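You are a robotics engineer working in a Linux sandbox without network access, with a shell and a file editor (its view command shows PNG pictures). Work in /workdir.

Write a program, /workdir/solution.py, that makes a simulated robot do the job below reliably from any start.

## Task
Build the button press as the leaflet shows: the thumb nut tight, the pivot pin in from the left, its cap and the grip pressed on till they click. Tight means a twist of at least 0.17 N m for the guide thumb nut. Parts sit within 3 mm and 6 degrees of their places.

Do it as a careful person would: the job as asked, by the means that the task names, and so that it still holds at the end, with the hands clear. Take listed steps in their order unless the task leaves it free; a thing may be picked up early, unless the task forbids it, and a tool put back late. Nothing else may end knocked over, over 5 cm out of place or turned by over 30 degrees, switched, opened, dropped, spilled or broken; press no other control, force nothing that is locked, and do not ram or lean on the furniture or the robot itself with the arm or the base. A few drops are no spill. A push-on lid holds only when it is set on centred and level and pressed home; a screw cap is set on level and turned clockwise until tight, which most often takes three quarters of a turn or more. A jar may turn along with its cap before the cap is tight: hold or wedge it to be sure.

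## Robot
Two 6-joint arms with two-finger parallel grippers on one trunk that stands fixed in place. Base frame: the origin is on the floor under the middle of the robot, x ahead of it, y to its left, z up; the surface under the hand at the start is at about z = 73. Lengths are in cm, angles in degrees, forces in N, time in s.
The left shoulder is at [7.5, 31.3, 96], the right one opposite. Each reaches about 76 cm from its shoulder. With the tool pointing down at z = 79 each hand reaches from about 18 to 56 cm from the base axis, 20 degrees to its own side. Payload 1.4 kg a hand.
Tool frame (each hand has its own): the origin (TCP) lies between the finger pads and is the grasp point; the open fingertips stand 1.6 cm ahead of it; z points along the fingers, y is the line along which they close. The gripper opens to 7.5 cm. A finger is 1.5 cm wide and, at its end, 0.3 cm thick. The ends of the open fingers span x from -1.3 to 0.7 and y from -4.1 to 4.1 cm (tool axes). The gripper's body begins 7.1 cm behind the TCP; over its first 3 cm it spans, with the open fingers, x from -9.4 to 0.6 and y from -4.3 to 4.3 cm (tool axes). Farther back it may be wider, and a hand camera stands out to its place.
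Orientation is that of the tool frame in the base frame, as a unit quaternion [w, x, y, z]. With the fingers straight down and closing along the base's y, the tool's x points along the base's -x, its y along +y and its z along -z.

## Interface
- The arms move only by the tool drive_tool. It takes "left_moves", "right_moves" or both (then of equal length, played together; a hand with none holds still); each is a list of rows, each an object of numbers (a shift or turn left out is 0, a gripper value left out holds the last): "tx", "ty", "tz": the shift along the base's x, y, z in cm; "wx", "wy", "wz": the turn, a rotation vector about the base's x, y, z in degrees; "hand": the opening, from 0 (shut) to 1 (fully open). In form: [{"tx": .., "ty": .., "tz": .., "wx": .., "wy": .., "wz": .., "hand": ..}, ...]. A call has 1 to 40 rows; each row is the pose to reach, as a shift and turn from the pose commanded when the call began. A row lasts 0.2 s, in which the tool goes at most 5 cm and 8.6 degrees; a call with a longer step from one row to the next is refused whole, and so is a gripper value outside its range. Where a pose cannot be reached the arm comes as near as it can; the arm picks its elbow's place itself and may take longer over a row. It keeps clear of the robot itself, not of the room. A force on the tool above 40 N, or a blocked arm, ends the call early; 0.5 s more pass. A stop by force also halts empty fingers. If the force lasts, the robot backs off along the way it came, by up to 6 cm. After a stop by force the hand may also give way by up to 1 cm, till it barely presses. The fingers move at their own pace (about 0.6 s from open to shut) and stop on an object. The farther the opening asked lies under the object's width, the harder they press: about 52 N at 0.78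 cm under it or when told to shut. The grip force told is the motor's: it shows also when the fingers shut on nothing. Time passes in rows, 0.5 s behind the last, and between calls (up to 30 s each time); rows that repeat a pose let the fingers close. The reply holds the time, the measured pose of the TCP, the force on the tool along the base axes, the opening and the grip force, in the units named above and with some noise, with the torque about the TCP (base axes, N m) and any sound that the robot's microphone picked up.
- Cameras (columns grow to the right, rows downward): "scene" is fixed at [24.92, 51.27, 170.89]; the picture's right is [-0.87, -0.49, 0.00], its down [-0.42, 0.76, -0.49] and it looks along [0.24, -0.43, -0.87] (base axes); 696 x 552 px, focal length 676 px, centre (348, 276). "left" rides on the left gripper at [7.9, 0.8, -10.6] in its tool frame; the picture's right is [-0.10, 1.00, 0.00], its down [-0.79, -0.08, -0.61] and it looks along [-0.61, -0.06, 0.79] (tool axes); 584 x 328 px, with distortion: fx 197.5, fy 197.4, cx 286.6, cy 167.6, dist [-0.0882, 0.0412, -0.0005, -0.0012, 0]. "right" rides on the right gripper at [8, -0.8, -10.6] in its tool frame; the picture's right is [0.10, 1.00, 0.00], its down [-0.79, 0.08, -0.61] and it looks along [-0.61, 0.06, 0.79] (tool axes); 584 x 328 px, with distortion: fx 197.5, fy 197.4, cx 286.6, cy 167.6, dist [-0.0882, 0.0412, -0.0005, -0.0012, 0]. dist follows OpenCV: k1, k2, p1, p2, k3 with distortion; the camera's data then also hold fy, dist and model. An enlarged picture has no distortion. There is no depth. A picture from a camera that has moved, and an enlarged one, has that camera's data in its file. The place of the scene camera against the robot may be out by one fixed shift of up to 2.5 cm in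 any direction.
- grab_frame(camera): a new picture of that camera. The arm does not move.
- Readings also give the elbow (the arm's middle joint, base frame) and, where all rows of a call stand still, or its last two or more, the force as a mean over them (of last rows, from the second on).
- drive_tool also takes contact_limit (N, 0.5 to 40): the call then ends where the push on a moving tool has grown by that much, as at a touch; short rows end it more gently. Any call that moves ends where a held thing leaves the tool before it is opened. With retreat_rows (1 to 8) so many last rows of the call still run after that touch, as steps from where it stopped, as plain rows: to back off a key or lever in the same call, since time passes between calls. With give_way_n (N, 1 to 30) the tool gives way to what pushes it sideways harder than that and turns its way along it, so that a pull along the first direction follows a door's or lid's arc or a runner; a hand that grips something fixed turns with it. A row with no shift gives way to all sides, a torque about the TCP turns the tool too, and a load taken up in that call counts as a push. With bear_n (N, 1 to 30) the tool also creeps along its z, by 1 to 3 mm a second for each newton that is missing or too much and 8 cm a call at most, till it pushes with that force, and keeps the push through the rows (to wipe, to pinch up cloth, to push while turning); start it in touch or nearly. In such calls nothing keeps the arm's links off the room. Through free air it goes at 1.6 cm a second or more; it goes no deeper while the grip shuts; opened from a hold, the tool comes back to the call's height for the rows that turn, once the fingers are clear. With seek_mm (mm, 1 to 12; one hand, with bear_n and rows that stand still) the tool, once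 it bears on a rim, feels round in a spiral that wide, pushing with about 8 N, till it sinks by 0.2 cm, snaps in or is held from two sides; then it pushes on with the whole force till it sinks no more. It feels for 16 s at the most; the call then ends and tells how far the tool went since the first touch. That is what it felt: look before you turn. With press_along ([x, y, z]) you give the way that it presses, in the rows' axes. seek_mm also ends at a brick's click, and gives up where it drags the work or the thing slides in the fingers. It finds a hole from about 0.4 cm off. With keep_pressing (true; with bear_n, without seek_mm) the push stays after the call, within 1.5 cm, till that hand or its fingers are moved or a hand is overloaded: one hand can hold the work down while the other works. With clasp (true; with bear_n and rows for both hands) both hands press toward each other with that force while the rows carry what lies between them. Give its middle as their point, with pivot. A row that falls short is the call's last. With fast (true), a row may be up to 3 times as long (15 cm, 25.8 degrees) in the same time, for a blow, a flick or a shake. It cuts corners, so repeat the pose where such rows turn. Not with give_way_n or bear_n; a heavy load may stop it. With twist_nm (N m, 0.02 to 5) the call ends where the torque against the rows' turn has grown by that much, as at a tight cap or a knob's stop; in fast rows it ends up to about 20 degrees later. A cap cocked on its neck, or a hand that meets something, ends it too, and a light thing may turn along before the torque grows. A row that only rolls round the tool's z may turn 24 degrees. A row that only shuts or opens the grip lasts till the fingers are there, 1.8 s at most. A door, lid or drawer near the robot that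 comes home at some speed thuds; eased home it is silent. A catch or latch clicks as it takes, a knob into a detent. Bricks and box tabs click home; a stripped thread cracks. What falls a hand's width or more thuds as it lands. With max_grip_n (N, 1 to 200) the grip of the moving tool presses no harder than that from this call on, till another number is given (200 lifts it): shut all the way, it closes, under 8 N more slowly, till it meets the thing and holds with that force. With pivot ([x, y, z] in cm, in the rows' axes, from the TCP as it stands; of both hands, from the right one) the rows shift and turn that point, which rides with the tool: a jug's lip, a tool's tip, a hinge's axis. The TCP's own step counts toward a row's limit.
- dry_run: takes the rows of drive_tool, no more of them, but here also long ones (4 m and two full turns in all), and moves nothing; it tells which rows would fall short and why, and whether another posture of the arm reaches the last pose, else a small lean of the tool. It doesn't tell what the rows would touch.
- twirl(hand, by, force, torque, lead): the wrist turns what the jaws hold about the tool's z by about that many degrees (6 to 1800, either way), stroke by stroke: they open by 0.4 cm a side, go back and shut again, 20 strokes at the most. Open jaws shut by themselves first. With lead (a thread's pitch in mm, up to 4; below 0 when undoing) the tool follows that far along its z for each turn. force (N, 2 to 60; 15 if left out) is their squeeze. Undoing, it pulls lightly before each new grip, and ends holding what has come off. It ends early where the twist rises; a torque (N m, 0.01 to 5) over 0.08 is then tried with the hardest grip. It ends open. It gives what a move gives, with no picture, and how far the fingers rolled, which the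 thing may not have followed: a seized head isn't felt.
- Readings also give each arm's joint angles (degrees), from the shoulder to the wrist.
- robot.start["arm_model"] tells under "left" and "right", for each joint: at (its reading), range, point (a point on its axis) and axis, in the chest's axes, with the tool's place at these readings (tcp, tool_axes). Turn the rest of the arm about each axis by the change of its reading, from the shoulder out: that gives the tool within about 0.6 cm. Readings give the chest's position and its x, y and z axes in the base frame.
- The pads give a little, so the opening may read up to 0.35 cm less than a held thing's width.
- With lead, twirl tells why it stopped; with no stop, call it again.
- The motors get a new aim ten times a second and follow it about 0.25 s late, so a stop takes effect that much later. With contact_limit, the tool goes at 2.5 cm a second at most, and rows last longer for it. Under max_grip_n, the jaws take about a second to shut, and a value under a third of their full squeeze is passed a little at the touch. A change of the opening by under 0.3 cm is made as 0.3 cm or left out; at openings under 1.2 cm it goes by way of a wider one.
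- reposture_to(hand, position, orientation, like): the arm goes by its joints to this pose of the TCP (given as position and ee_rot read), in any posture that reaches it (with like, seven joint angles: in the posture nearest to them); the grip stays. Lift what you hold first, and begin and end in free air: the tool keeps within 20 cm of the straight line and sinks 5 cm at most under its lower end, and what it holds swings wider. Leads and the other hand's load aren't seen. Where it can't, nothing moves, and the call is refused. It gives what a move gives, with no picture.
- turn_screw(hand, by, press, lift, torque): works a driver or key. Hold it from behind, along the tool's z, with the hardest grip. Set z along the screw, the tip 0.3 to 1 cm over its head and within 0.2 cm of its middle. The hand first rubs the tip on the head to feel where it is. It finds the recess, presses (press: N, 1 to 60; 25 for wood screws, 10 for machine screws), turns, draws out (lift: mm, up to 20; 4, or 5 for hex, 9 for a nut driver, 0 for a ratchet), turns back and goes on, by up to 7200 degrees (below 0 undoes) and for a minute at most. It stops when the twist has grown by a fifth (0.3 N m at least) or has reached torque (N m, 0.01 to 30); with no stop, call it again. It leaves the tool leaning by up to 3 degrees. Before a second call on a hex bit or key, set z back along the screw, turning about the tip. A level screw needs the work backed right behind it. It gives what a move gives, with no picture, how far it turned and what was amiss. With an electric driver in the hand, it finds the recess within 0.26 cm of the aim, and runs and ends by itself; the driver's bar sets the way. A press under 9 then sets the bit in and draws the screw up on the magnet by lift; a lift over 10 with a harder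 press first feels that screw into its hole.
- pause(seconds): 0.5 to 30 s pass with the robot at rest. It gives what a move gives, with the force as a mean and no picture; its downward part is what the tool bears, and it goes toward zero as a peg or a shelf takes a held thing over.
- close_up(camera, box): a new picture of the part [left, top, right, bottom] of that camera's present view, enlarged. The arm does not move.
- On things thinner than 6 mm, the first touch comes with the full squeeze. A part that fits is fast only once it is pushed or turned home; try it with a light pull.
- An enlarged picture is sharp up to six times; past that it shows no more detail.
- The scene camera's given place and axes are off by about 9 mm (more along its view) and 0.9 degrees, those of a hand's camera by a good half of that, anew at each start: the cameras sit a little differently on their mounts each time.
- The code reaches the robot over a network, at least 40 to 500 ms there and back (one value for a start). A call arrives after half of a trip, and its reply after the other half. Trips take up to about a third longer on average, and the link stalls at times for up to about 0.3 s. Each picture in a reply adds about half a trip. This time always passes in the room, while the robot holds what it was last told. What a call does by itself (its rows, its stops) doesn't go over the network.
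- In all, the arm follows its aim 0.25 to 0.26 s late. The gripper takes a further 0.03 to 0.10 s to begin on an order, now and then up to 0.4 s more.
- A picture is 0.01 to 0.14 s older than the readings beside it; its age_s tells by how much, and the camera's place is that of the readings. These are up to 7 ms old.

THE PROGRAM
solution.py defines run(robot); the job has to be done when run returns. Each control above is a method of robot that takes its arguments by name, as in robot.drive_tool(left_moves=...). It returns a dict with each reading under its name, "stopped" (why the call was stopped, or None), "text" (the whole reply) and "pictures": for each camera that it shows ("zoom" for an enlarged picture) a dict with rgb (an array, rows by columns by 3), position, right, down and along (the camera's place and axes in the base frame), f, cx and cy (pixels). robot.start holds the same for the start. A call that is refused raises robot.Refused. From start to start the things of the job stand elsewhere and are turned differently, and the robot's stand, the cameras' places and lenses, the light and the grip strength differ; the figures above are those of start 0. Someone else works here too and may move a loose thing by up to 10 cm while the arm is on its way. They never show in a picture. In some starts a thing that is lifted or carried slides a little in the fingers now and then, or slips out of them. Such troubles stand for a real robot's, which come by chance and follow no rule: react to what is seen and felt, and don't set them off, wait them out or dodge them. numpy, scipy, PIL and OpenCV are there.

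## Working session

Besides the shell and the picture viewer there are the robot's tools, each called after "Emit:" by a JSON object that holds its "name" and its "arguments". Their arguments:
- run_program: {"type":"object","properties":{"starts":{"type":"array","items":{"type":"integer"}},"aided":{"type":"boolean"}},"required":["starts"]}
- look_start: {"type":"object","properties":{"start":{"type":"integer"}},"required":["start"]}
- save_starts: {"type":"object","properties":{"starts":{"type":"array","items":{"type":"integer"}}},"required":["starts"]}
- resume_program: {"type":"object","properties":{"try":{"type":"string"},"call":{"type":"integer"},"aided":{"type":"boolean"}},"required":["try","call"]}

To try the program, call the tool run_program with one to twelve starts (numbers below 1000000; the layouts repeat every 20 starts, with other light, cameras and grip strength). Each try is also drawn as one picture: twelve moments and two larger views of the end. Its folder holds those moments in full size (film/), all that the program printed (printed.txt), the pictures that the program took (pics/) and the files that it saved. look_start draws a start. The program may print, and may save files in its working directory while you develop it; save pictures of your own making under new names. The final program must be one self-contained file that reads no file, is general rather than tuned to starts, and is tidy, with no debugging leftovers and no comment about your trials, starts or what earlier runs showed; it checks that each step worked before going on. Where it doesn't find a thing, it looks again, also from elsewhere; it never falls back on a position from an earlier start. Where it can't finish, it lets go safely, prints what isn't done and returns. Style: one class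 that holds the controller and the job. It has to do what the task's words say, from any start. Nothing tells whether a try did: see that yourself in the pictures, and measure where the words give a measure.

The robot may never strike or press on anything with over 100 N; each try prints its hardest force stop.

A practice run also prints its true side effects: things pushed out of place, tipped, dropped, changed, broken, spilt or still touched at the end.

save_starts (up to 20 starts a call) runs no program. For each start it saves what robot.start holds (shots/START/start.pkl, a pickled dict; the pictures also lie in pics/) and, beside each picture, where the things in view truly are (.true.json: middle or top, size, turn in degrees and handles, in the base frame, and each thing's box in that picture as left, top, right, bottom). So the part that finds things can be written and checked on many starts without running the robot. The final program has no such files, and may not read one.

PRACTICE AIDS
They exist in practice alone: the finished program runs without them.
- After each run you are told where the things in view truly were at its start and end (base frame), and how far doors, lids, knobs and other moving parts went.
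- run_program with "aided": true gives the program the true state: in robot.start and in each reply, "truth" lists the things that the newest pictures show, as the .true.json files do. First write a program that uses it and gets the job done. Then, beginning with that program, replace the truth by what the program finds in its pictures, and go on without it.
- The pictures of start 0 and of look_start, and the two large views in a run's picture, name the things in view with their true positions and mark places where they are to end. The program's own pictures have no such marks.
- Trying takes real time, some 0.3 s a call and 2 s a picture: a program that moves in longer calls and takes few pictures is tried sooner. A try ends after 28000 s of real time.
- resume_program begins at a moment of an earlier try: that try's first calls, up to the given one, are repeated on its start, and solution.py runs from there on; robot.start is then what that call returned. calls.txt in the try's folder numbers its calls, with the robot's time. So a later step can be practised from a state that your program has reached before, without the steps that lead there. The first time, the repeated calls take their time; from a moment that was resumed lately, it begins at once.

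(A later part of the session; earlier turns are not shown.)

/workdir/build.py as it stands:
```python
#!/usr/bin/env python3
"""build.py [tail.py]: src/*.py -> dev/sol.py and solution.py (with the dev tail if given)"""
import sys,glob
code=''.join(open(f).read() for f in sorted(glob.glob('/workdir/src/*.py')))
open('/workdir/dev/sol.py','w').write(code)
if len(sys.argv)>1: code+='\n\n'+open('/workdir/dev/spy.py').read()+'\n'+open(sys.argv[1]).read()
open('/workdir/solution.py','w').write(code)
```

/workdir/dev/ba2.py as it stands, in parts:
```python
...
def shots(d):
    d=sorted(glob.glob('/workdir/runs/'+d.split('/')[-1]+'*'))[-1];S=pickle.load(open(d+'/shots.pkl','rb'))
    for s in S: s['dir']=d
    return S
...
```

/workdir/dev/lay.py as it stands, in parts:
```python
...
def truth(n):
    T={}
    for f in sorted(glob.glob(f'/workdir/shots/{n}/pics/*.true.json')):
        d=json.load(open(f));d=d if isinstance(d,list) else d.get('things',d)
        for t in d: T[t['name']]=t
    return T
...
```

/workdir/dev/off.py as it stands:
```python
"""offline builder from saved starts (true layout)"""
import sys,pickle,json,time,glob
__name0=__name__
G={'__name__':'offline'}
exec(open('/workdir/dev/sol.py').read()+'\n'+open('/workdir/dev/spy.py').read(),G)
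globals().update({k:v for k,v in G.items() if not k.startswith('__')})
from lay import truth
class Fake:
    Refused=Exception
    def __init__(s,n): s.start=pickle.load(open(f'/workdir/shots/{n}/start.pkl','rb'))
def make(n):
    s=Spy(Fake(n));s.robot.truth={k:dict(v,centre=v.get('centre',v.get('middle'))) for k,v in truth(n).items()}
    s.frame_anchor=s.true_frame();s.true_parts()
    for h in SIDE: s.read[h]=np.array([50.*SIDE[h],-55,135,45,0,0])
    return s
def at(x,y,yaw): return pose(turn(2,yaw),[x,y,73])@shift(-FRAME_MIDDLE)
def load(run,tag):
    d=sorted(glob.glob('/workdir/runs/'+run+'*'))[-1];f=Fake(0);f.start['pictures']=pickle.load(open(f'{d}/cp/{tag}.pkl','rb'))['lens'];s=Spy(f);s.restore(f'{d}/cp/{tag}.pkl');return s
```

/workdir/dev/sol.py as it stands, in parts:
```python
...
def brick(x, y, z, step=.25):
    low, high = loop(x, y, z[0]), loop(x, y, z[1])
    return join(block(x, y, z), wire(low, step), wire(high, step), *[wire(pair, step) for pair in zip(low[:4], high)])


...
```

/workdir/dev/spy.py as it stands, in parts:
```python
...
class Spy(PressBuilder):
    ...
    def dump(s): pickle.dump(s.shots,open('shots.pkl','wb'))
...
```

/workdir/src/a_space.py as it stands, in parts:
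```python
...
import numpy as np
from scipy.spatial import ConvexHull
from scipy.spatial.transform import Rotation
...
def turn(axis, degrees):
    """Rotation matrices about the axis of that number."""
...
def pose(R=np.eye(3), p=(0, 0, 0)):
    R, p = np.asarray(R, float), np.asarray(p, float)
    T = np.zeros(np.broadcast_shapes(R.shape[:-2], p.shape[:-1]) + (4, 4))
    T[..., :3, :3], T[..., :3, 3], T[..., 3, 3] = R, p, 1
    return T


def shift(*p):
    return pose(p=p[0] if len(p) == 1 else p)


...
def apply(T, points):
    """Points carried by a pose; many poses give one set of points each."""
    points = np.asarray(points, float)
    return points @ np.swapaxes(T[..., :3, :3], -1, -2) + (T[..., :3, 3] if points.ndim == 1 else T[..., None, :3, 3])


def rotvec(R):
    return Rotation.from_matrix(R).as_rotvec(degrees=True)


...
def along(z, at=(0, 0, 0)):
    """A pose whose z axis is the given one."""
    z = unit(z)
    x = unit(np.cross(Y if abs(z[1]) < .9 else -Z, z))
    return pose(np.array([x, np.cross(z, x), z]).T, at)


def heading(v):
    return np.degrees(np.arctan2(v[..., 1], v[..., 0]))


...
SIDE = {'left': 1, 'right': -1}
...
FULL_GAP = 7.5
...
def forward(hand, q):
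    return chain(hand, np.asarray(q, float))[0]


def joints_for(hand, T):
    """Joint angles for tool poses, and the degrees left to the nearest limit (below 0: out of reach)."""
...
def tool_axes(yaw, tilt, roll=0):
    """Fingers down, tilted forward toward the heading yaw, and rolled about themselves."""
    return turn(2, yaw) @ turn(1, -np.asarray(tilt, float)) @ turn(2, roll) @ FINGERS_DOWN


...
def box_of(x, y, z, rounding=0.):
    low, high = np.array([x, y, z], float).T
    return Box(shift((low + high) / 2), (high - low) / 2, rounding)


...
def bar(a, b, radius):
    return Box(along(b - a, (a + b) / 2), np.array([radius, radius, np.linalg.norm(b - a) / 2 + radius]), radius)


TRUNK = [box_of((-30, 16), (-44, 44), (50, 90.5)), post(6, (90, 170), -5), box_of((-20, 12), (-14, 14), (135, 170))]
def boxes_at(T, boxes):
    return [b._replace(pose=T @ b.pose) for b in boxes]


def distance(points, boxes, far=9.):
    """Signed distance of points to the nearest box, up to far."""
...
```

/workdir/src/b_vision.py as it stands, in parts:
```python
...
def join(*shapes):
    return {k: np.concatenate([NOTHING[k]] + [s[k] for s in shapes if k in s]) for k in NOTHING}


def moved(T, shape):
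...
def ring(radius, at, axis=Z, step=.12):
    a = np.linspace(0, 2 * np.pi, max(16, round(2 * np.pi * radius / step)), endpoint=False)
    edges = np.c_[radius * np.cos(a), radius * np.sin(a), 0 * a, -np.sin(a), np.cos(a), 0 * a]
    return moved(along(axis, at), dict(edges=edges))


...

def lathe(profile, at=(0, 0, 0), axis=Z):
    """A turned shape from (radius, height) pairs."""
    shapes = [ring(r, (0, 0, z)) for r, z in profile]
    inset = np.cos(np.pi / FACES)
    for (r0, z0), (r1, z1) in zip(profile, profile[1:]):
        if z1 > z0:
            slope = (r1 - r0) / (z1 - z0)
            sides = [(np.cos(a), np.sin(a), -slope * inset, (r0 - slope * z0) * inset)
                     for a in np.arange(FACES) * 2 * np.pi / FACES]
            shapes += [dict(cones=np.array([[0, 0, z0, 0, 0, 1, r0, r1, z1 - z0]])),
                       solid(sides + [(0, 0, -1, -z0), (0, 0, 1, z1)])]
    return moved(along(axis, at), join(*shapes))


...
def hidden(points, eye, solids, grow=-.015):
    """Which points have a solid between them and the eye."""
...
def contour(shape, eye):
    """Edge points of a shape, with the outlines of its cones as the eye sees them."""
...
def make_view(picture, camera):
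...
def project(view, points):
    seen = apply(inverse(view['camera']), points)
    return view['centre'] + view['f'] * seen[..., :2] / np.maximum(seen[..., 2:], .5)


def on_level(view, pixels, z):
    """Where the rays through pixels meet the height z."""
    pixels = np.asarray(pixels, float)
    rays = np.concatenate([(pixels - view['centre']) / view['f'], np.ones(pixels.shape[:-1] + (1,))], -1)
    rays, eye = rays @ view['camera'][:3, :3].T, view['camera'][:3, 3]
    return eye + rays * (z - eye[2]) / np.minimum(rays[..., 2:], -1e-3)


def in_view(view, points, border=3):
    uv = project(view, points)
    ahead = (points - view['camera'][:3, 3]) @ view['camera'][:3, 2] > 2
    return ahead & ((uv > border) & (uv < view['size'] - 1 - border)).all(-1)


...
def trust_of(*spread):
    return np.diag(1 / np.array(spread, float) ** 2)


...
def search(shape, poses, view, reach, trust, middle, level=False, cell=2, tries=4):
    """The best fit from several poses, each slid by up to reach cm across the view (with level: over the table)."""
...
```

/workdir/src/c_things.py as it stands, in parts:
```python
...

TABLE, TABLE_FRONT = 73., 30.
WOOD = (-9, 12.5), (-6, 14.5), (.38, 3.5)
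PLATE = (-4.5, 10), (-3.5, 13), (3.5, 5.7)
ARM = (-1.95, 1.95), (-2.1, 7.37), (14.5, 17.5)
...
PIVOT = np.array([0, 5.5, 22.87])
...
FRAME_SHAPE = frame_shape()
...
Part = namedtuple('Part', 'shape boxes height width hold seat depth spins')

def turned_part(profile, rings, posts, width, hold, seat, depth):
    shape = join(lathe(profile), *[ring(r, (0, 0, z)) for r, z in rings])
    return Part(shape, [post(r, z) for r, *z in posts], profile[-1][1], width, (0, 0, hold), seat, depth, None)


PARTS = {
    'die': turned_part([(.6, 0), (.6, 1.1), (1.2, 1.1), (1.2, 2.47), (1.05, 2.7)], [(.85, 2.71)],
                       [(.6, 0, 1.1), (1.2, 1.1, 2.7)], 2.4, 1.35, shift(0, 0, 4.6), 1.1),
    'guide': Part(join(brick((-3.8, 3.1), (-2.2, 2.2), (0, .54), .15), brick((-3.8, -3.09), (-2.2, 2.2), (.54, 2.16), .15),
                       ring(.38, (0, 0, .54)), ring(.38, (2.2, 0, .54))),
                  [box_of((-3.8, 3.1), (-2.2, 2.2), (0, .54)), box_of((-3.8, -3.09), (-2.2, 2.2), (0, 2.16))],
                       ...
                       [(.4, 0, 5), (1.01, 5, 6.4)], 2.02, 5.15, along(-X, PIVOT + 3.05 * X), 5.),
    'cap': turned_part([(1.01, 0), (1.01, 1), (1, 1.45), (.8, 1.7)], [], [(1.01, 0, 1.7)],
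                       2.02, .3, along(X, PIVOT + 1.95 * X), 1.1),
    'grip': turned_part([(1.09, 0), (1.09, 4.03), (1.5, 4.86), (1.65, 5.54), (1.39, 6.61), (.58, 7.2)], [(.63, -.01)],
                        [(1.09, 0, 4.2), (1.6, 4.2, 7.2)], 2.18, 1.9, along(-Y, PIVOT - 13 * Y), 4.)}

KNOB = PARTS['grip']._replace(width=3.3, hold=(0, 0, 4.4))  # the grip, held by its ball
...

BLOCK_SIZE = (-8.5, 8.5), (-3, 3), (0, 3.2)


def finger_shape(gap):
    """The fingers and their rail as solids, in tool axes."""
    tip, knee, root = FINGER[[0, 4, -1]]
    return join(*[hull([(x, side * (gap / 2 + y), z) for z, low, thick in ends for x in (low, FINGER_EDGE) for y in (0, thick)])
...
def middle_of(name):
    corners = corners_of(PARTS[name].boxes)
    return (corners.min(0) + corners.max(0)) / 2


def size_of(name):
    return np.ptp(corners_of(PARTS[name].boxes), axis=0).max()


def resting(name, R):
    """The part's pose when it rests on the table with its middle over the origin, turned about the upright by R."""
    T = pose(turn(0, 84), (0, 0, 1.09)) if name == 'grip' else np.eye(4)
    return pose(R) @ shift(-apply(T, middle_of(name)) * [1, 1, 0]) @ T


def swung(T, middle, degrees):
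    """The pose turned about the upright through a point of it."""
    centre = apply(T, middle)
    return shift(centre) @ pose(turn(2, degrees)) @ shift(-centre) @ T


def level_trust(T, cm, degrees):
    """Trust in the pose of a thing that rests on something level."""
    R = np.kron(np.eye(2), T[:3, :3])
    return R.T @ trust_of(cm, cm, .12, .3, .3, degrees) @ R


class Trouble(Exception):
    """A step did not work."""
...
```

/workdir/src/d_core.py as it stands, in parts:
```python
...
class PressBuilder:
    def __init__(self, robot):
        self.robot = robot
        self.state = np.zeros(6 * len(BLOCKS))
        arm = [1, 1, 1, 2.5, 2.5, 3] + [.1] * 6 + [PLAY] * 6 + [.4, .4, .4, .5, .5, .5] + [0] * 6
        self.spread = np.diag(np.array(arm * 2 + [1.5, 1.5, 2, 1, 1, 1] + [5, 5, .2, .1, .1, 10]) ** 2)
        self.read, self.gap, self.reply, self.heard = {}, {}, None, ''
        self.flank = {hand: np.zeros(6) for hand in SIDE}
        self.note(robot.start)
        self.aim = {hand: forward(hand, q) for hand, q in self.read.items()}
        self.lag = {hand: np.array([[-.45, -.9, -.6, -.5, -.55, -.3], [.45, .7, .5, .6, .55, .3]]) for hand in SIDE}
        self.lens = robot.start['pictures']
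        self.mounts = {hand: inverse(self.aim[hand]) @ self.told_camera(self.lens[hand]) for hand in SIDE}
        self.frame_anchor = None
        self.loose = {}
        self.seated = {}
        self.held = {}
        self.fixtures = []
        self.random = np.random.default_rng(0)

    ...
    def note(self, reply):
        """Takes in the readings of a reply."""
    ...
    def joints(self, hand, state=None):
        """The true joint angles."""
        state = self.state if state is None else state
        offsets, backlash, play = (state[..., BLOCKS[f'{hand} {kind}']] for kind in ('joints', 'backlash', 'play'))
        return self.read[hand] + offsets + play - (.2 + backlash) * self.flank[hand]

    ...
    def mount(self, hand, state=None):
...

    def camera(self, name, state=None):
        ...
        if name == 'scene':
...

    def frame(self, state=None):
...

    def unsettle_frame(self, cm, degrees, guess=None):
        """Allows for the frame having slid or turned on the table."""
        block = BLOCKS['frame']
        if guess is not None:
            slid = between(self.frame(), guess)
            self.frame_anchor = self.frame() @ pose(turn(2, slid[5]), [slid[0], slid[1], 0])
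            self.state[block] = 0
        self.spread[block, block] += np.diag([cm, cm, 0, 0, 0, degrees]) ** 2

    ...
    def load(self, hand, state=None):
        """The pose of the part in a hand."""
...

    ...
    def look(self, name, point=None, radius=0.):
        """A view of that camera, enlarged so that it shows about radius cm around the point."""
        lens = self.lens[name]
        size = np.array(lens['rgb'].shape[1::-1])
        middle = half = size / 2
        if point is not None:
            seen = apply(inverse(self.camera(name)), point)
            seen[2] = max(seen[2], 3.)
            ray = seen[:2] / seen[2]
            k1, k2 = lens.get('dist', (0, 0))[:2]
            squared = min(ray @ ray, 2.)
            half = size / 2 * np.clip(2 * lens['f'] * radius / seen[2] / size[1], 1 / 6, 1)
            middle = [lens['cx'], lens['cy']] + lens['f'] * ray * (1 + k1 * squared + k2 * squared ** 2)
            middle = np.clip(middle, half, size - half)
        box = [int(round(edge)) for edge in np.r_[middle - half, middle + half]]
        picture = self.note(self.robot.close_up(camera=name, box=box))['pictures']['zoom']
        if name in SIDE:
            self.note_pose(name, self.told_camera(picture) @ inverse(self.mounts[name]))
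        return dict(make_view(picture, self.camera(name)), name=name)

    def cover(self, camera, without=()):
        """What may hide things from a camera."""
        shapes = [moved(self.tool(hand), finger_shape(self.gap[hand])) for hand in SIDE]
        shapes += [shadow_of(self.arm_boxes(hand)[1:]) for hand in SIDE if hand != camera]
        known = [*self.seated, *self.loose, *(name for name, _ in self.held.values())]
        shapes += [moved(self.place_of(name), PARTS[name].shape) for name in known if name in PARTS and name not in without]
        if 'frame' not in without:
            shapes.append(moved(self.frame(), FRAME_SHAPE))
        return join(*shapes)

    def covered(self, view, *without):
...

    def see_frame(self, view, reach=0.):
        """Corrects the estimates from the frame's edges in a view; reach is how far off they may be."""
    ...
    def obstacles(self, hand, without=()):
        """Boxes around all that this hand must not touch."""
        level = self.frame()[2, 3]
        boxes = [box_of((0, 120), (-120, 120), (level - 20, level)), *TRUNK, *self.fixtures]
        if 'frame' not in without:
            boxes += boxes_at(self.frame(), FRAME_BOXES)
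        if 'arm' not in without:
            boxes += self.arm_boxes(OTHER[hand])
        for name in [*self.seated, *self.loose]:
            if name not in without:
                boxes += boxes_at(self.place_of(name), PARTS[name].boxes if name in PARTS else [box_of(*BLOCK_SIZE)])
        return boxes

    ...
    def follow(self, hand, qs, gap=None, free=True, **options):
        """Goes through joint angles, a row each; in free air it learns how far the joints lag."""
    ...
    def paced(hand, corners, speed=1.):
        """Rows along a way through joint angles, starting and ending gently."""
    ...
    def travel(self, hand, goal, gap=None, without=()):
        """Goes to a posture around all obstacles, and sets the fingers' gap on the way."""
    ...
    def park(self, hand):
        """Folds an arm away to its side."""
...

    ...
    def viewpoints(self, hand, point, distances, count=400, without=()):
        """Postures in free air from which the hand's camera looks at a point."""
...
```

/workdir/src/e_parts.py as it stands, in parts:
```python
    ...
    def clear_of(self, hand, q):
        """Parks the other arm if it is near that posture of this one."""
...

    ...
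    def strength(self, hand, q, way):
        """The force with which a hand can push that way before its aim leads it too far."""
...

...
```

```bash
cd /workdir; ls -d runs/*; python - <<'E'
import pickle,glob,json
for d in sorted(glob.glob('runs/005*')+glob.glob('runs/010*'))[:3]:
    S=pickle.load(open(d+'/shots.pkl','rb'));print(d,len(S),type(S[0]),S[0].keys() if isinstance(S[0],dict) else len(S[0]))
import sys;sys.path.insert(0,'dev')
from lay import truth
import numpy as np
for n in range(20):
    t=truth(n);print(n,[(k,v.get('middle',v.get('centre')),v['size'],v['yaw']) for k,v in t.items() if 'leaflet' in k], np.round(pickle.load(open(f'shots/{n}/start.pkl','rb'))['pictures']['scene']['position']))
E
cat dev/lay.py | head -14
```

```text
runs/001_start0
runs/003_start1
runs/004_start0
runs/005_start0
runs/005_start10
runs/005_start16
runs/006_start0
runs/007_start0
runs/008_start8
runs/009_start8
runs/010_start11
runs/010_start12
runs/010_start15
runs/010_start18
runs/010_start4
runs/010_start9
runs/011_start4
runs/012_start1
runs/012_start8
runs/013_start12
runs/013_start15
runs/013_start4
runs/014_start12
runs/014_start8
runs/015_start12
runs/015_start15
runs/016_start12
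runs/017_start12
runs/018_start12
runs/019_start12
runs/020_start12
runs/020_start18
runs/020_start8
runs/021_start12
runs/022_start12
runs/022_start3
runs/023_start12
runs/024_start12
runs/025_start12
runs/026_start3
runs/027_start3
runs/028_start3
runs/029_start3
runs/030_start3
runs/031_start3
runs/032_start3
runs/033_start3
runs/034_start3
runs/035_start3
runs/036_start3
runs/005_start0 18 <class 'dict'> dict_keys(['position', 'right', 'down', 'along', 'f', 'cx', 'cy', 'age_s', 'cam', 'tag', 'T', 'gap', 'truth', 'q', 'png'])
runs/005_start10 18 <class 'dict'> dict_keys(['position', 'right', 'down', 'along', 'f', 'cx', 'cy', 'age_s', 'cam', 'tag', 'T', 'gap', 'truth', 'q', 'png'])
runs/005_start16 17 <class 'dict'> dict_keys(['position', 'right', 'down', 'along', 'f', 'cx', 'cy', 'age_s', 'cam', 'tag', 'T', 'gap', 'truth', 'q', 'png'])
0 [] [ 25.  51. 171.]
1 [] [ 22.  85. 179.]
2 [] [ 19.  54. 167.]
3 [] [ 12. -17. 183.]
4 [] [ 18.   7. 186.]
5 [] [  2. -31. 209.]
6 [] [-10.  51. 197.]
7 [] [ 25. -20. 182.]
8 [] [ -7. 117. 205.]
9 [] [ 31.  60. 157.]
10 [] [ 15. 113. 154.]
11 [] [ 33.  73. 153.]
12 [] [ -6.  32. 165.]
13 [] [-10.  87. 224.]
14 [] [  2.  16. 214.]
15 [] [ 16.  46. 167.]
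16 [] [ 18. -80. 140.]
17 [] [ 11.  94. 168.]
18 [] [-49.  84. 203.]
19 [] [ 21. -22. 179.]
import json,glob,numpy as np,cv2
def truth(n):
    T={}
    for f in sorted(glob.glob(f'/workdir/shots/{n}/pics/*.true.json')):
        d=json.load(open(f));d=d if isinstance(d,list) else d.get('things',d)
        for t in d: T[t['name']]=t
    return T
if __name__=='__main__':
    from mont import mont
    ims=[]
    for n in range(20):
        T=truth(n);im=np.full((230,390,3),255,np.uint8)
        P=lambda p:(int((60-p[1])*3),int((95-p[0])*3))
        for k,t in T.items():
```

```bash
cd /workdir; python - <<'E'
p='src/c_things.py';t=open(p).read()
a=t.index("def resting(name, R):");b=t.index("def swung(")
t=t[:a]+'''def rests_of(name):
    """The poses in which a part rests with its middle over the origin; it is laid out in the first."""
    part, rests = PARTS[name], []
    weight = np.average([box.pose[:3, 3] for box in part.boxes], 0, [box.half.prod() for box in part.boxes])
    for axis in (0,) if part.spins is None else (0, 1):
        R = turn(axis, np.arange(360))
        height = ((weight - part.shape['edges'][:, :3]) @ R[:, 2].T).max(0)
        steady = (height == minimum_filter1d(height, 21, mode='wrap')) & (height < 6.5)
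        rests += [shift((R[a] @ (weight - middle_of(name))) * [1, 1, 0] + height[a] * Z) @ pose(R[a]) @ shift(-weight)
                  for a in np.flatnonzero(steady) if (a <= 180 or part.spins) and (a or not axis)]
    return rests[1:] + rests[:1] if name == 'grip' else rests


RESTS = {name: rests_of(name) for name in PARTS}


def resting(name, R):
    """The part's pose when it is laid out with its middle over the origin, turned about the upright by R."""
    return pose(R) @ RESTS[name][0]


def is_round(name, T):
    """Whether a part at T looks the same from all sides."""
    return PARTS[name].spins is None and abs(T[2, 2]) > .9


'''+t[b:]
t=t.replace('''BLOCK_SIZE = (-8.5, 8.5), (-3, 3), (0, 3.2)
''','''BLOCK_SIZE = (-8.5, 8.5), (-3, 3), (0, 3.2)
PARTS['block'] = Part(brick(*BLOCK_SIZE), [box_of(*BLOCK_SIZE)], 3.2, 6., (0, 0, 0), None, 0., (0,))
STEPS = 'die', 'guide', 'nut', 'bush', 'spring', 'ram', 'lever', 'pin', 'cap', 'grip'
IN_BLOCK = dict(die=2.08, pin=.8)  # height at which they stand in the die block
TINT = dict(block='yellow', bush='yellow', nut='yellow', lever='red', cap='black', grip='black')  # all others are grey
''')
t=t.replace(", [(.63, -.01)],\n                        [(1.09, 0, 4.2)",", [],\n                        [(1.09, 0, 4.2)")
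open(p,'w').write(t)
p='src/a_space.py';t=open(p).read()
t=t.replace("from scipy.spatial import ConvexHull","from scipy.ndimage import minimum_filter1d\nfrom scipy.spatial import ConvexHull")
open(p,'w').write(t)
p='src/d_core.py';t=open(p).read()
t=t.replace("PARTS[name].boxes if name in PARTS else [box_of(*BLOCK_SIZE)])","PARTS[name].boxes)").replace("for name in known if name in PARTS and name not in without]","for name in known if name not in without]")
open(p,'w').write(t)
E
python build.py; cat > /tmp/g.py <<'E'
import sys;sys.path.insert(0,'/workdir/dev')
from off import *
for n in PARTS: print(n,[(rotvec(T[:3,:3]).round(),T[:3,3].round(2)) for T in RESTS[n]])
E
python /tmp/g.py; grep -n "grip" src/c_things.py | head
```

```text
die [(array([0., 0., 0.]), array([0., 0., 0.])), (array([90.,  0.,  0.]), array([0.  , 1.35, 1.2 ])), (array([180.,   0.,   0.]), array([0.  , 0.  , 2.71]))]
guide [(array([0., 0., 0.]), array([0.35, 0.  , 0.  ])), (array([90.,  0.,  0.]), array([0.35, 1.08, 2.2 ])), (array([180.,   0.,   0.]), array([0.35, 0.  , 2.16])), (array([-90.,  -0.,  -0.]), array([ 0.35, -1.08,  2.2 ])), (array([  0., 165.,   0.]), array([-0.62,  0.  ,  1.32])), (array([ -0., -90.,  -0.]), array([1.08, 0.  , 3.8 ]))]
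nut [(array([0., 0., 0.]), array([0., 0., 0.])), (array([50.,  0.,  0.]), array([0.  , 0.73, 0.49])), (array([90.,  0.,  0.]), array([0.  , 0.95, 1.26])), (array([180.,   0.,   0.]), array([0.  , 0.  , 1.91]))]
bush [(array([0., 0., 0.]), array([0., 0., 0.])), (array([82.,  0.,  0.]), array([0.  , 1.78, 0.99])), (array([180.,   0.,   0.]), array([0.  , 0.  , 3.61]))]
spring [(array([0., 0., 0.]), array([ 0. ,  0. , -0.1])), (array([90.,  0.,  0.]), array([0.  , 1.2 , 1.09])), (array([180.,   0.,   0.]), array([0.  , 0.  , 2.41]))]
ram [(array([0., 0., 0.]), array([0., 0., 0.])), (array([86.,  0.,  0.]), array([0.  , 4.99, 0.68])), (array([180.,   0.,   0.]), array([ 0.,  0., 10.]))]
lever [(array([0., 0., 0.]), array([0. , 7.6, 0. ])), (array([180.,   0.,   0.]), array([ 0. , -7.6,  2. ])), (array([ 0., 90.,  0.]), array([-1. ,  7.6,  0.8])), (array([  0., 180.,   0.]), array([-0. ,  7.6,  2. ])), (array([ -0., -90.,  -0.]), array([1. , 7.6, 0.8]))]
pin [(array([83.,  0.,  0.]), array([0.  , 3.18, 0.39])), (array([180.,   0.,   0.]), array([0. , 0. , 6.4]))]
cap [(array([0., 0., 0.]), array([0., 0., 0.])), (array([90.,  0.,  0.]), array([0.  , 0.85, 1.01])), (array([129.,   0.,   0.]), array([0.  , 0.66, 1.69])), (array([180.,   0.,   0.]), array([0. , 0. , 1.7]))]
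grip [(array([84.,  0.,  0.]), array([0.  , 3.58, 1.08])), (array([180.,   0.,   0.]), array([0. , 0. , 7.2])), (array([0., 0., 0.]), array([0., 0., 0.]))]
block [(array([0., 0., 0.]), array([0., 0., 0.])), (array([90.,  0.,  0.]), array([0. , 1.6, 3. ])), (array([180.,   0.,   0.]), array([0. , 0. , 3.2])), (array([-90.,  -0.,  -0.]), array([ 0. , -1.6,  3. ])), (array([  0., 180.,   0.]), array([-0. ,  0. ,  3.2]))]
80:    'grip': turned_part([(1.09, 0), (1.09, 4.03), (1.5, 4.86), (1.65, 5.54), (1.39, 6.61), (.58, 7.2)], [],
83:KNOB = PARTS['grip']._replace(width=3.3, hold=(0, 0, 4.4))  # the grip, held by its ball
88:TILT = dict(die=-30, guide=-25, nut=0, pin=20, cap=20, grip=-45)  # liked between the tool's z and the part's -z
93:             cap=(.12, -10), grip=(.15, -8))  # cm short of the middle and degrees of lean with which a part first touches
95:REST_TURNS = dict(guide=range(0, 360, 45), lever=range(-60, 61, 30), grip=range(-60, 61, 30))
100:STEPS = 'die', 'guide', 'nut', 'bush', 'spring', 'ram', 'lever', 'pin', 'cap', 'grip'
102:TINT = dict(block='yellow', bush='yellow', nut='yellow', lever='red', cap='black', grip='black')  # all others are grey
165:    return rests[1:] + rests[:1] if name == 'grip' else rests
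```

```bash
cd /workdir; mv src/e_parts.py src/f_parts.py; python - <<'E'
p='src/b_vision.py';t=open(p).read()
t=t.replace('''def lathe(profile, at=(0, 0, 0), axis=Z):
    """A turned shape from (radius, height) pairs."""
    shapes = [ring(r, (0, 0, z)) for r, z in profile]
''','''def lathe(profile, at=(0, 0, 0), axis=Z, smooth=False):
    """A turned shape from (radius, height) pairs; a smooth one has an edge only at its foot."""
    shapes = [ring(r, (0, 0, z)) for r, z in (profile[:1] if smooth else profile)]
''')
t+='''
def tints(rgb, white):
    """Which pixels are green, yellow, red, black or grey, if white is the table's colour."""
    r, g, b = np.moveaxis((np.float32(rgb) + 4) / (white + 4), -1, 0)
    masks = dict(green=(g > 1.22 * r) & (g > 1.04 * b), yellow=(r > 1.25 * b) & (g > 1.12 * b) & (r > .95 * g),
                 red=(r > 1.3 * g) & (g < 1.15 * b))
    plain = ~(masks['green'] | masks['yellow'] | masks['red'])
    return dict(masks, black=~masks['green'] & (r + g + b < 1.5), grey=plain)


def tint_share(view, points, tint):
    """The share of the points at which the view shows that tint."""
    points = points[in_view(view, points)]
    points = points[~hidden(points, view['camera'][:3, 3], view['cover']['solids'])]
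    columns, rows = project(view, points).round().astype(int).T
    return tints(view['rgb'][rows, columns], view['white'])[tint].sum() / max(len(points), 1)


def clutter(view, pixels):
    """Strength of the edges that run in more than one direction within that many pixels."""
    xx, xy, yy = np.moveaxis(view['tensor'], -1, 0)
    weight = strength(view, np.sqrt(xx + yy) / 1.5) ** 2 / (xx + yy + 1e-12)
    xx, xy, yy = (cv2.GaussianBlur(product * weight, (0, 0), pixels) for product in (xx, xy, yy))
    return (xx + yy) / 2 - np.hypot((xx - yy) / 2, xy)

'''
open(p,'w').write(t)
p='src/c_things.py';t=open(p).read()
t=t.replace('''def turned_part(profile, rings, posts, width, hold, seat, depth):
    shape = join(lathe(profile), *[ring(r, (0, 0, z)) for r, z in rings])''','''def turned_part(profile, rings, posts, width, hold, seat, depth, smooth=False):
    shape = join(lathe(profile, smooth=smooth), *[ring(r, (0, 0, z)) for r, z in rings])''')
t=t.replace("(.8, 1.7)], [], [(1.01, 0, 1.7)],\n                       2.02, .3, along(X, PIVOT + 1.95 * X), 1.1)","(.8, 1.7)], [(.85, 1.71)], [(1.01, 0, 1.7)],\n                       2.02, .3, along(X, PIVOT + 1.95 * X), 1.1, True)")
t=t.replace("along(-Y, PIVOT - 13 * Y), 4.)}","along(-Y, PIVOT - 13 * Y), 4., True)}")
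t=t.replace("height = ((weight - part.shape['edges'][:, :3]) @ R[:, 2].T).max(0)","height = ((weight - contour(part.shape, 999 * np.eye(3)[axis])[:, :3]) @ R[:, 2].T).max(0)")
t=t.replace('''def rests_of(name):''','''def core_of(name):
    """Points inside a part; of the lever, inside its painted bar."""
    steps = np.array(np.meshgrid(*[np.linspace(-.6, .6, 4)] * 3)).reshape(3, -1).T
    return np.vstack([apply(box.pose, steps * box.half) for box in PARTS[name].boxes[:1 if name == 'lever' else 2]])


def rests_of(name):''')
open(p,'w').write(t)
p='src/d_core.py';t=open(p).read()
t=t.replace("return dict(make_view(picture, self.camera(name)), name=name)","""view = dict(make_view(picture, self.camera(name)), name=name)
        if point is None:
            table = WORK_AREA[in_view(view, WORK_AREA)]
            if len(table) > 100:
                self.white[name] = np.median(view['rgb'][tuple(project(view, table).astype(int).T[::-1])], 0)
        return dict(view, white=self.white[name])""")
t=t.replace("        self.frame_anchor = None\n","        self.white = {name: np.median(lens['rgb'], (0, 1)) for name, lens in self.lens.items()}\n        self.frame_anchor = None\n")
t=t.replace("if 'frame' not in without:\n            shapes.append","if 'frame' not in without and self.frame_anchor is not None:\n            shapes.append")
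t=t.replace("""        level = self.frame()[2, 3]
        boxes = [box_of((0, 120), (-120, 120), (level - 20, level)), *TRUNK, *self.fixtures]
        if 'frame' not in without:
""","""        boxes = [box_of((0, 120), (-120, 120), (50, self.level())), *TRUNK, *self.fixtures]
        if 'frame' not in without and self.frame_anchor is not None:
""")
t=t.replace('''    def unsettle_frame(self''','''    def level(self):
        """The table's height."""
        return TABLE if self.frame_anchor is None else self.frame()[2, 3]

    def unsettle_frame(self''')
open(p,'w').write(t)
p='src/c_things.py';t=open(p).read()
t=t.replace("TABLE, TABLE_FRONT = 73., 30.\n","TABLE, TABLE_FRONT = 73., 30.\nWORK_AREA = np.array([(x, y, TABLE) for x in range(32, 75, 2) for y in range(-60, 43, 2)])\n")
open(p,'w').write(t)
E
cat > src/e_find.py <<'E'

    # ------------------------------------------------------------ finding things

    def overviews(self):
        """Whole views of the table: the scene camera's first, then the hands' from one place after the other."""
        yield self.look('scene')
        for x, y in ((44, -42), (44, 22), (60, -22), (58, 4), (36, -16), (62, -48), (62, 28), (36, 2)):
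            hand, point = 'left' if y > -5 else 'right', np.array([x, y, TABLE], float)
            choices = self.viewpoints(hand, point, (36, 46), 900, ['arm'])
            tools = forward(hand, choices)
            cost = (tools @ self.mount(hand))[:, 2, 2] + np.abs(choices[:, 5]) / 300 + 9 * (tools[:, 2, 3] < TABLE + 27)
            if len(cost) and cost.min() < 1:
                self.clear_of(hand, choices[cost.argmin()])
                self.travel(hand, choices[cost.argmin()], None if hand in self.held else FULL_GAP)
                yield self.look(hand)

    def spot_frame(self, view):
        """The frame's pose as a view shows it, or None."""
        green = cv2.morphologyEx(np.uint8(tints(view['rgb'], view['white'])['green']), cv2.MORPH_OPEN, np.ones((5, 5)))
        _, _, stats, middles = cv2.connectedComponentsWithStats(green)
        view = self.covered(view, 'frame', *self.seated)
        for i in 1 + np.argsort(-stats[1:, 4])[:4]:
            centre = on_level(view, middles[i], self.level() + 9)
            if not (20 < centre[0] < 90 and abs(centre[1]) < 70):
                continue
            poses = pose(turn(2, np.arange(0, 360, 8)), centre - 9 * Z) @ shift(-1.5, -5.5, 0)
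            match = search(FRAME_SHAPE, poses, view, 5, trust_of(1, 1, .1, .5, .5, 6), (0, 4, 8), True, tries=8)
            near = self.covered(self.look(view['name'], apply(match.pose, (1, 4, 10)), 18), 'frame', *self.seated)
            match = search(FRAME_SHAPE, [match.pose], near, 1, trust_of(1, 1, .3, 1, 1, 4), (0, 4, 8), True, 3)
            if match.score > .36 and match.count > 200:
                return match.pose, near
        return None, None

    def find_frame(self):
        for view in self.overviews():
            T, near = self.spot_frame(view)
            if T is None:
                continue
            if self.frame_anchor is None:
                self.frame_anchor = pose(turn(2, heading(T[:3, 0])), [*T[:2, 3], TABLE])
            else:
                self.unsettle_frame(2, 5, T)
            if self.see_frame(near, 2.):
                return
        raise Trouble('the frame is nowhere to be seen')

    def hints(self, view, dropped):
        """Points at which a view shows something small that is not known yet, the plainest first."""
        view, eye = self.covered(view, *['frame'] * dropped), view['camera'][:3, 3]
        scale = view['f'] * abs(view['camera'][2, 2]) / (eye[2] - TABLE)
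        busy = clutter(view, .7 * scale)
        peaks = np.argwhere((busy == cv2.dilate(busy, np.ones((int(2.5 * scale) | 1,) * 2))) & (busy > .006))
        points = on_level(view, peaks[np.argsort(-busy[tuple(peaks.T)]), ::-1], self.level() + 1)
        points = points[(np.abs(points[:, :2] - [52, -9]) < [31, 58]).all(1)]
        return points[~hidden(points, eye, view['cover']['solids'], .5) & (distance(points, self.fixtures) > -2)]

    def match_at(self, name, view, point, rests):
        """The best match of a part that lies in one of these poses where a view shows the point, and its worth."""
        part, middle, fits = PARTS[name], middle_of(name), []
        for rest in rests:
            centre = on_level(view, project(view, point), apply(rest, middle)[2])
            yaws = [0] if is_round(name, rest) else np.arange(0, 180 if name == 'block' else 360, 12 - size_of(name) // 3)
            poses = shift(centre * [1, 1, 0]) @ pose(turn(2, yaws)) @ rest
            match = search(part.shape, poses, view, .5 * size_of(name) + 1, level_trust(rest, 1, .01 if len(yaws) == 1 else 8),
                           middle, True, 3, 3 if len(yaws) == 1 else 6)
            tint = tint_share(view, apply(match.pose, core_of(name)), TINT.get(name, 'grey'))
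            fits.append((match.score * min(1, tint / .6, match.count / 50), match.pose))
        return max(fits, key=lambda found: found[0])

    def identify(self, view, names, dropped):
        """Looks closely at what a view shows and takes note of the parts among it."""
        eye, found = view['camera'][:3, 3], []
        for point in self.hints(view, dropped)[:12 + 3 * len(names)]:
            if any(worth > SURE and hidden(point[None], eye, moved(T, PARTS[name].shape)['solids'], .6)[0] for worth, name, T in found):
                continue
            wanted = [name for name in names if not any(worth > SURE + .1 and name == other for worth, other, _ in found)]
            if not wanted:
                break
            near = self.covered(self.look(view['name'], point, 11))
            column, row = project(near, point).astype(int)
            reach = int(3.5 * near['f'] / np.linalg.norm(point - eye))
            shown = tints(near['rgb'][max(row - reach, 0):row + reach, max(column - reach, 0):column + reach], near['white'])
            for name in wanted:
                if shown[TINT.get(name, 'grey')].sum() > .02 * reach ** 2:
                    rests = [shift(0, 0, self.level()) @ rest for rest in RESTS[name][:None if dropped else 1]]
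                    found.append((*self.match_at(name, near, point, rests), name))
                    found[-1] = found[-1][0], name, found[-1][1]
        self.found = found
        for worth, name, T in sorted(found, key=lambda entry: -entry[0] * size_of(entry[1]) ** .15):
            taken = [box for other in self.loose for box in boxes_at(self.loose[other], PARTS[other].boxes)]
            if worth > LIKELY and name not in self.loose and distance(apply(T, core_of(name)), taken).min() > .1:
                self.loose[name] = T
E
cat >> src/c_things.py <<'E'
E
python - <<'E'
p='/workdir/src/c_things.py';t=open(p).read()
t=t.replace("IN_BLOCK = ","LIKELY, SURE = .35, .5  # scores of a match\nIN_BLOCK = ")
open(p,'w').write(t)
E
cat > dev/t16.py <<'E'
def run(robot):
    s=Spy(robot)
    for h in SIDE:
        s.follow(h,s.paced(h,[s.joints(h),np.array([s.joints(h)[0],-30,130,60,0,0]),np.array([80.*SIDE[h],-75,150,15,0,0])]))
    out=dict(lens=s.lens,read=s.read,tiles=[])
    def grab(cam,n):
        W,H=s.lens[cam]['rgb'].shape[1::-1];tiles=[]
        for box in [[0,0,W,H]]+[[W*i//n,H*j//n,W*(i+1)//n,H*(j+1)//n] for j in range(n) for i in range(n)]:
            p=s.note(s.robot.close_up(camera=cam,box=box))['pictures']['zoom'];tiles.append((box,p))
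        out['tiles'].append((cam,dict(s.read),tiles))
    grab('scene',4)
    for h,q in (('right',[-10,-15,95,75,0,0]),('left',[-10,-15,95,75,0,0])):
        s.follow(h,s.paced(h,[s.joints(h),np.array([0,-50,130,50,0,0]),np.array(q,float)]));grab(h,3)
    out['truth']=s.robot.truth;pickle.dump(out,open('survey.pkl','wb'))
E
python build.py dev/t16.py; python - <<'E'
import sys;sys.path.insert(0,'/workdir/dev')
from off import *
s=make(0)
for q in ([-10,-15,95,75,0,0],[-10,-10,80,85,0,0],[0,-50,130,50,0,0]):
    T=forward('right',np.array(q,float));C=T@s.mount('right');print(T[:3,3],C[:3,3],C[:3,2],C[:3,3]+C[:3,2]*(73-C[2,3])/C[2,2])
E
```

```text
[ 30.05 -34.24 108.03] [ 18.4  -33.1  114.29] [ 0.88 -0.09 -0.46] [ 97.98 -41.49  73.  ]
[ 30.18 -34.26 112.38] [ 18.53 -33.12 118.65] [ 0.88 -0.09 -0.46] [106.49 -42.39  73.  ]
[ 26.44 -30.   104.32] [ 13.22 -30.89 105.06] [ 1.    0.06 -0.04] [793.45  17.37  73.  ]
```

```bash
cd /workdir; sed -i "s/for h,q in (('right',\[-10,-15,95,75,0,0\]),('left',\[-10,-15,95,75,0,0\])):/for h,q in [(h,joints_for(h,pose(tool_axes(-15*SIDE[h],0),(32,25*SIDE[h],104)))[0]) for h in SIDE]:/" dev/t16.py; sed -i "s/np.array(\[0,-50,130,50,0,0\])/np.array([20*SIDE[h],-40,120,60,0,0])/" dev/t16.py; python build.py dev/t16.py; python - <<'E'
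import sys;sys.path.insert(0,'/workdir/dev')
from off import *
print(joints_for('left',pose(tool_axes(-15,0),(32,25,104))))
for a,b in (([-39.5,4.2,97.9,77.6,0,-39],[-39,-30,130,60,0,0]),([-39,-30,130,60,0,0],[80,-75,150,15,0,0]),([80,-75,150,15,0,0],[20,-40,120,60,0,0])):
    print(forward('left',np.linspace(a,b,6))[:,:3,3].round().tolist())
E
```

```text
(array([-11.47,   9.52,  80.5 ,  89.98,  -0.  ,  -3.53]), np.float64(-1.9842687233384027))
[[28.0, 16.0, 99.0], [26.0, 17.0, 99.0], [24.0, 17.0, 99.0], [23.0, 18.0, 98.0], [21.0, 18.0, 97.0], [20.0, 19.0, 96.0]]
[[20.0, 19.0, 96.0], [25.0, 25.0, 98.0], [28.0, 33.0, 100.0], [25.0, 42.0, 103.0], [19.0, 49.0, 107.0], [10.0, 52.0, 111.0]]
[[10.0, 52.0, 111.0], [15.0, 51.0, 109.0], [19.0, 49.0, 108.0], [22.0, 45.0, 107.0], [24.0, 41.0, 106.0], [25.0, 37.0, 105.0]]
```

```bash
cd /workdir; cat > dev/t16.py <<'E'
def run(robot):
    s=Spy(robot);s.fixtures=[box_of((30,120),(-40,25),(73,97))]
    for h in SIDE: s.travel(h,np.array([80.*SIDE[h],-70,145,15,0,0]))
    out=dict(lens=s.lens,read=s.read,tiles=[])
    def grab(cam,n):
        W,H=s.lens[cam]['rgb'].shape[1::-1];tiles=[]
        for box in [[0,0,W,H]]+[[W*i//n,H*j//n,W*(i+1)//n,H*(j+1)//n] for j in range(n) for i in range(n)]:
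            p=s.note(s.robot.close_up(camera=cam,box=box))['pictures']['zoom'];tiles.append((box,p))
        out['tiles'].append((cam,dict(s.read),tiles))
    grab('scene',4)
    for h in SIDE:
        s.travel(h,joints_for(h,pose(tool_axes(-15*SIDE[h],8),(32,27*SIDE[h],104)))[0]);grab(h,3);s.park(h)
    out['truth']=s.robot.truth;pickle.dump(out,open('survey.pkl','wb'))
E
python build.py dev/t16.py; python - <<'E'
import sys;sys.path.insert(0,'/workdir/dev')
from off import *
for n in range(20):
    s=Spy(Fake(n));s.fixtures=[box_of((30,120),(-40,25),(73,97))];out=[]
    def follow(h,qs,*a,**k): s.read[h]=qs[-1];out.append(forward(h,qs)[:,2,3].min().round());return True
    s.follow=follow
    for h in SIDE: s.travel(h,np.array([80.*SIDE[h],-70,145,15,0,0]))
    for h in SIDE: s.travel(h,joints_for(h,pose(tool_axes(-15*SIDE[h],8),(32,27*SIDE[h],104)))[0]);s.park(h)
    print(n,np.array(out),end='; ')
E
```

```text
0 [ 99.  99. 104. 104. 104. 104.]; 1 [100.  99. 104. 104. 102. 104.]; 2 [103.  99. 102. 104. 104. 104.]; 3 [101.  99. 102. 104. 104. 104.]; 4 [ 99.  99. 104. 104. 104. 104.]; 5 [ 99. 100. 102. 104. 104. 104.]; 6 [ 99.  99. 104. 104. 102. 104.]; 7 [ 99. 103. 104. 104. 102. 104.]; 8 [ 99.  99. 104. 104. 104. 104.]; 9 [102. 103. 104. 104. 102. 104.]; 10 [100. 100.  98. 104.  95. 104.]; 11 [103.  99. 104. 104. 104. 104.]; 12 [ 99.  99. 102. 104. 104. 104.]; 13 [100. 100.  98. 104.  95. 104.]; 14 [100. 103. 104. 104. 102. 104.]; 15 [ 99. 103. 104. 104. 104. 104.]; 16 [102. 104. 102. 104. 104. 104.]; 17 [101.  98.  98. 104.  95. 104.]; 18 [ 99.  99. 104. 104. 104. 104.]; 19 [102. 100. 102. 104. 104. 104.]; 
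```

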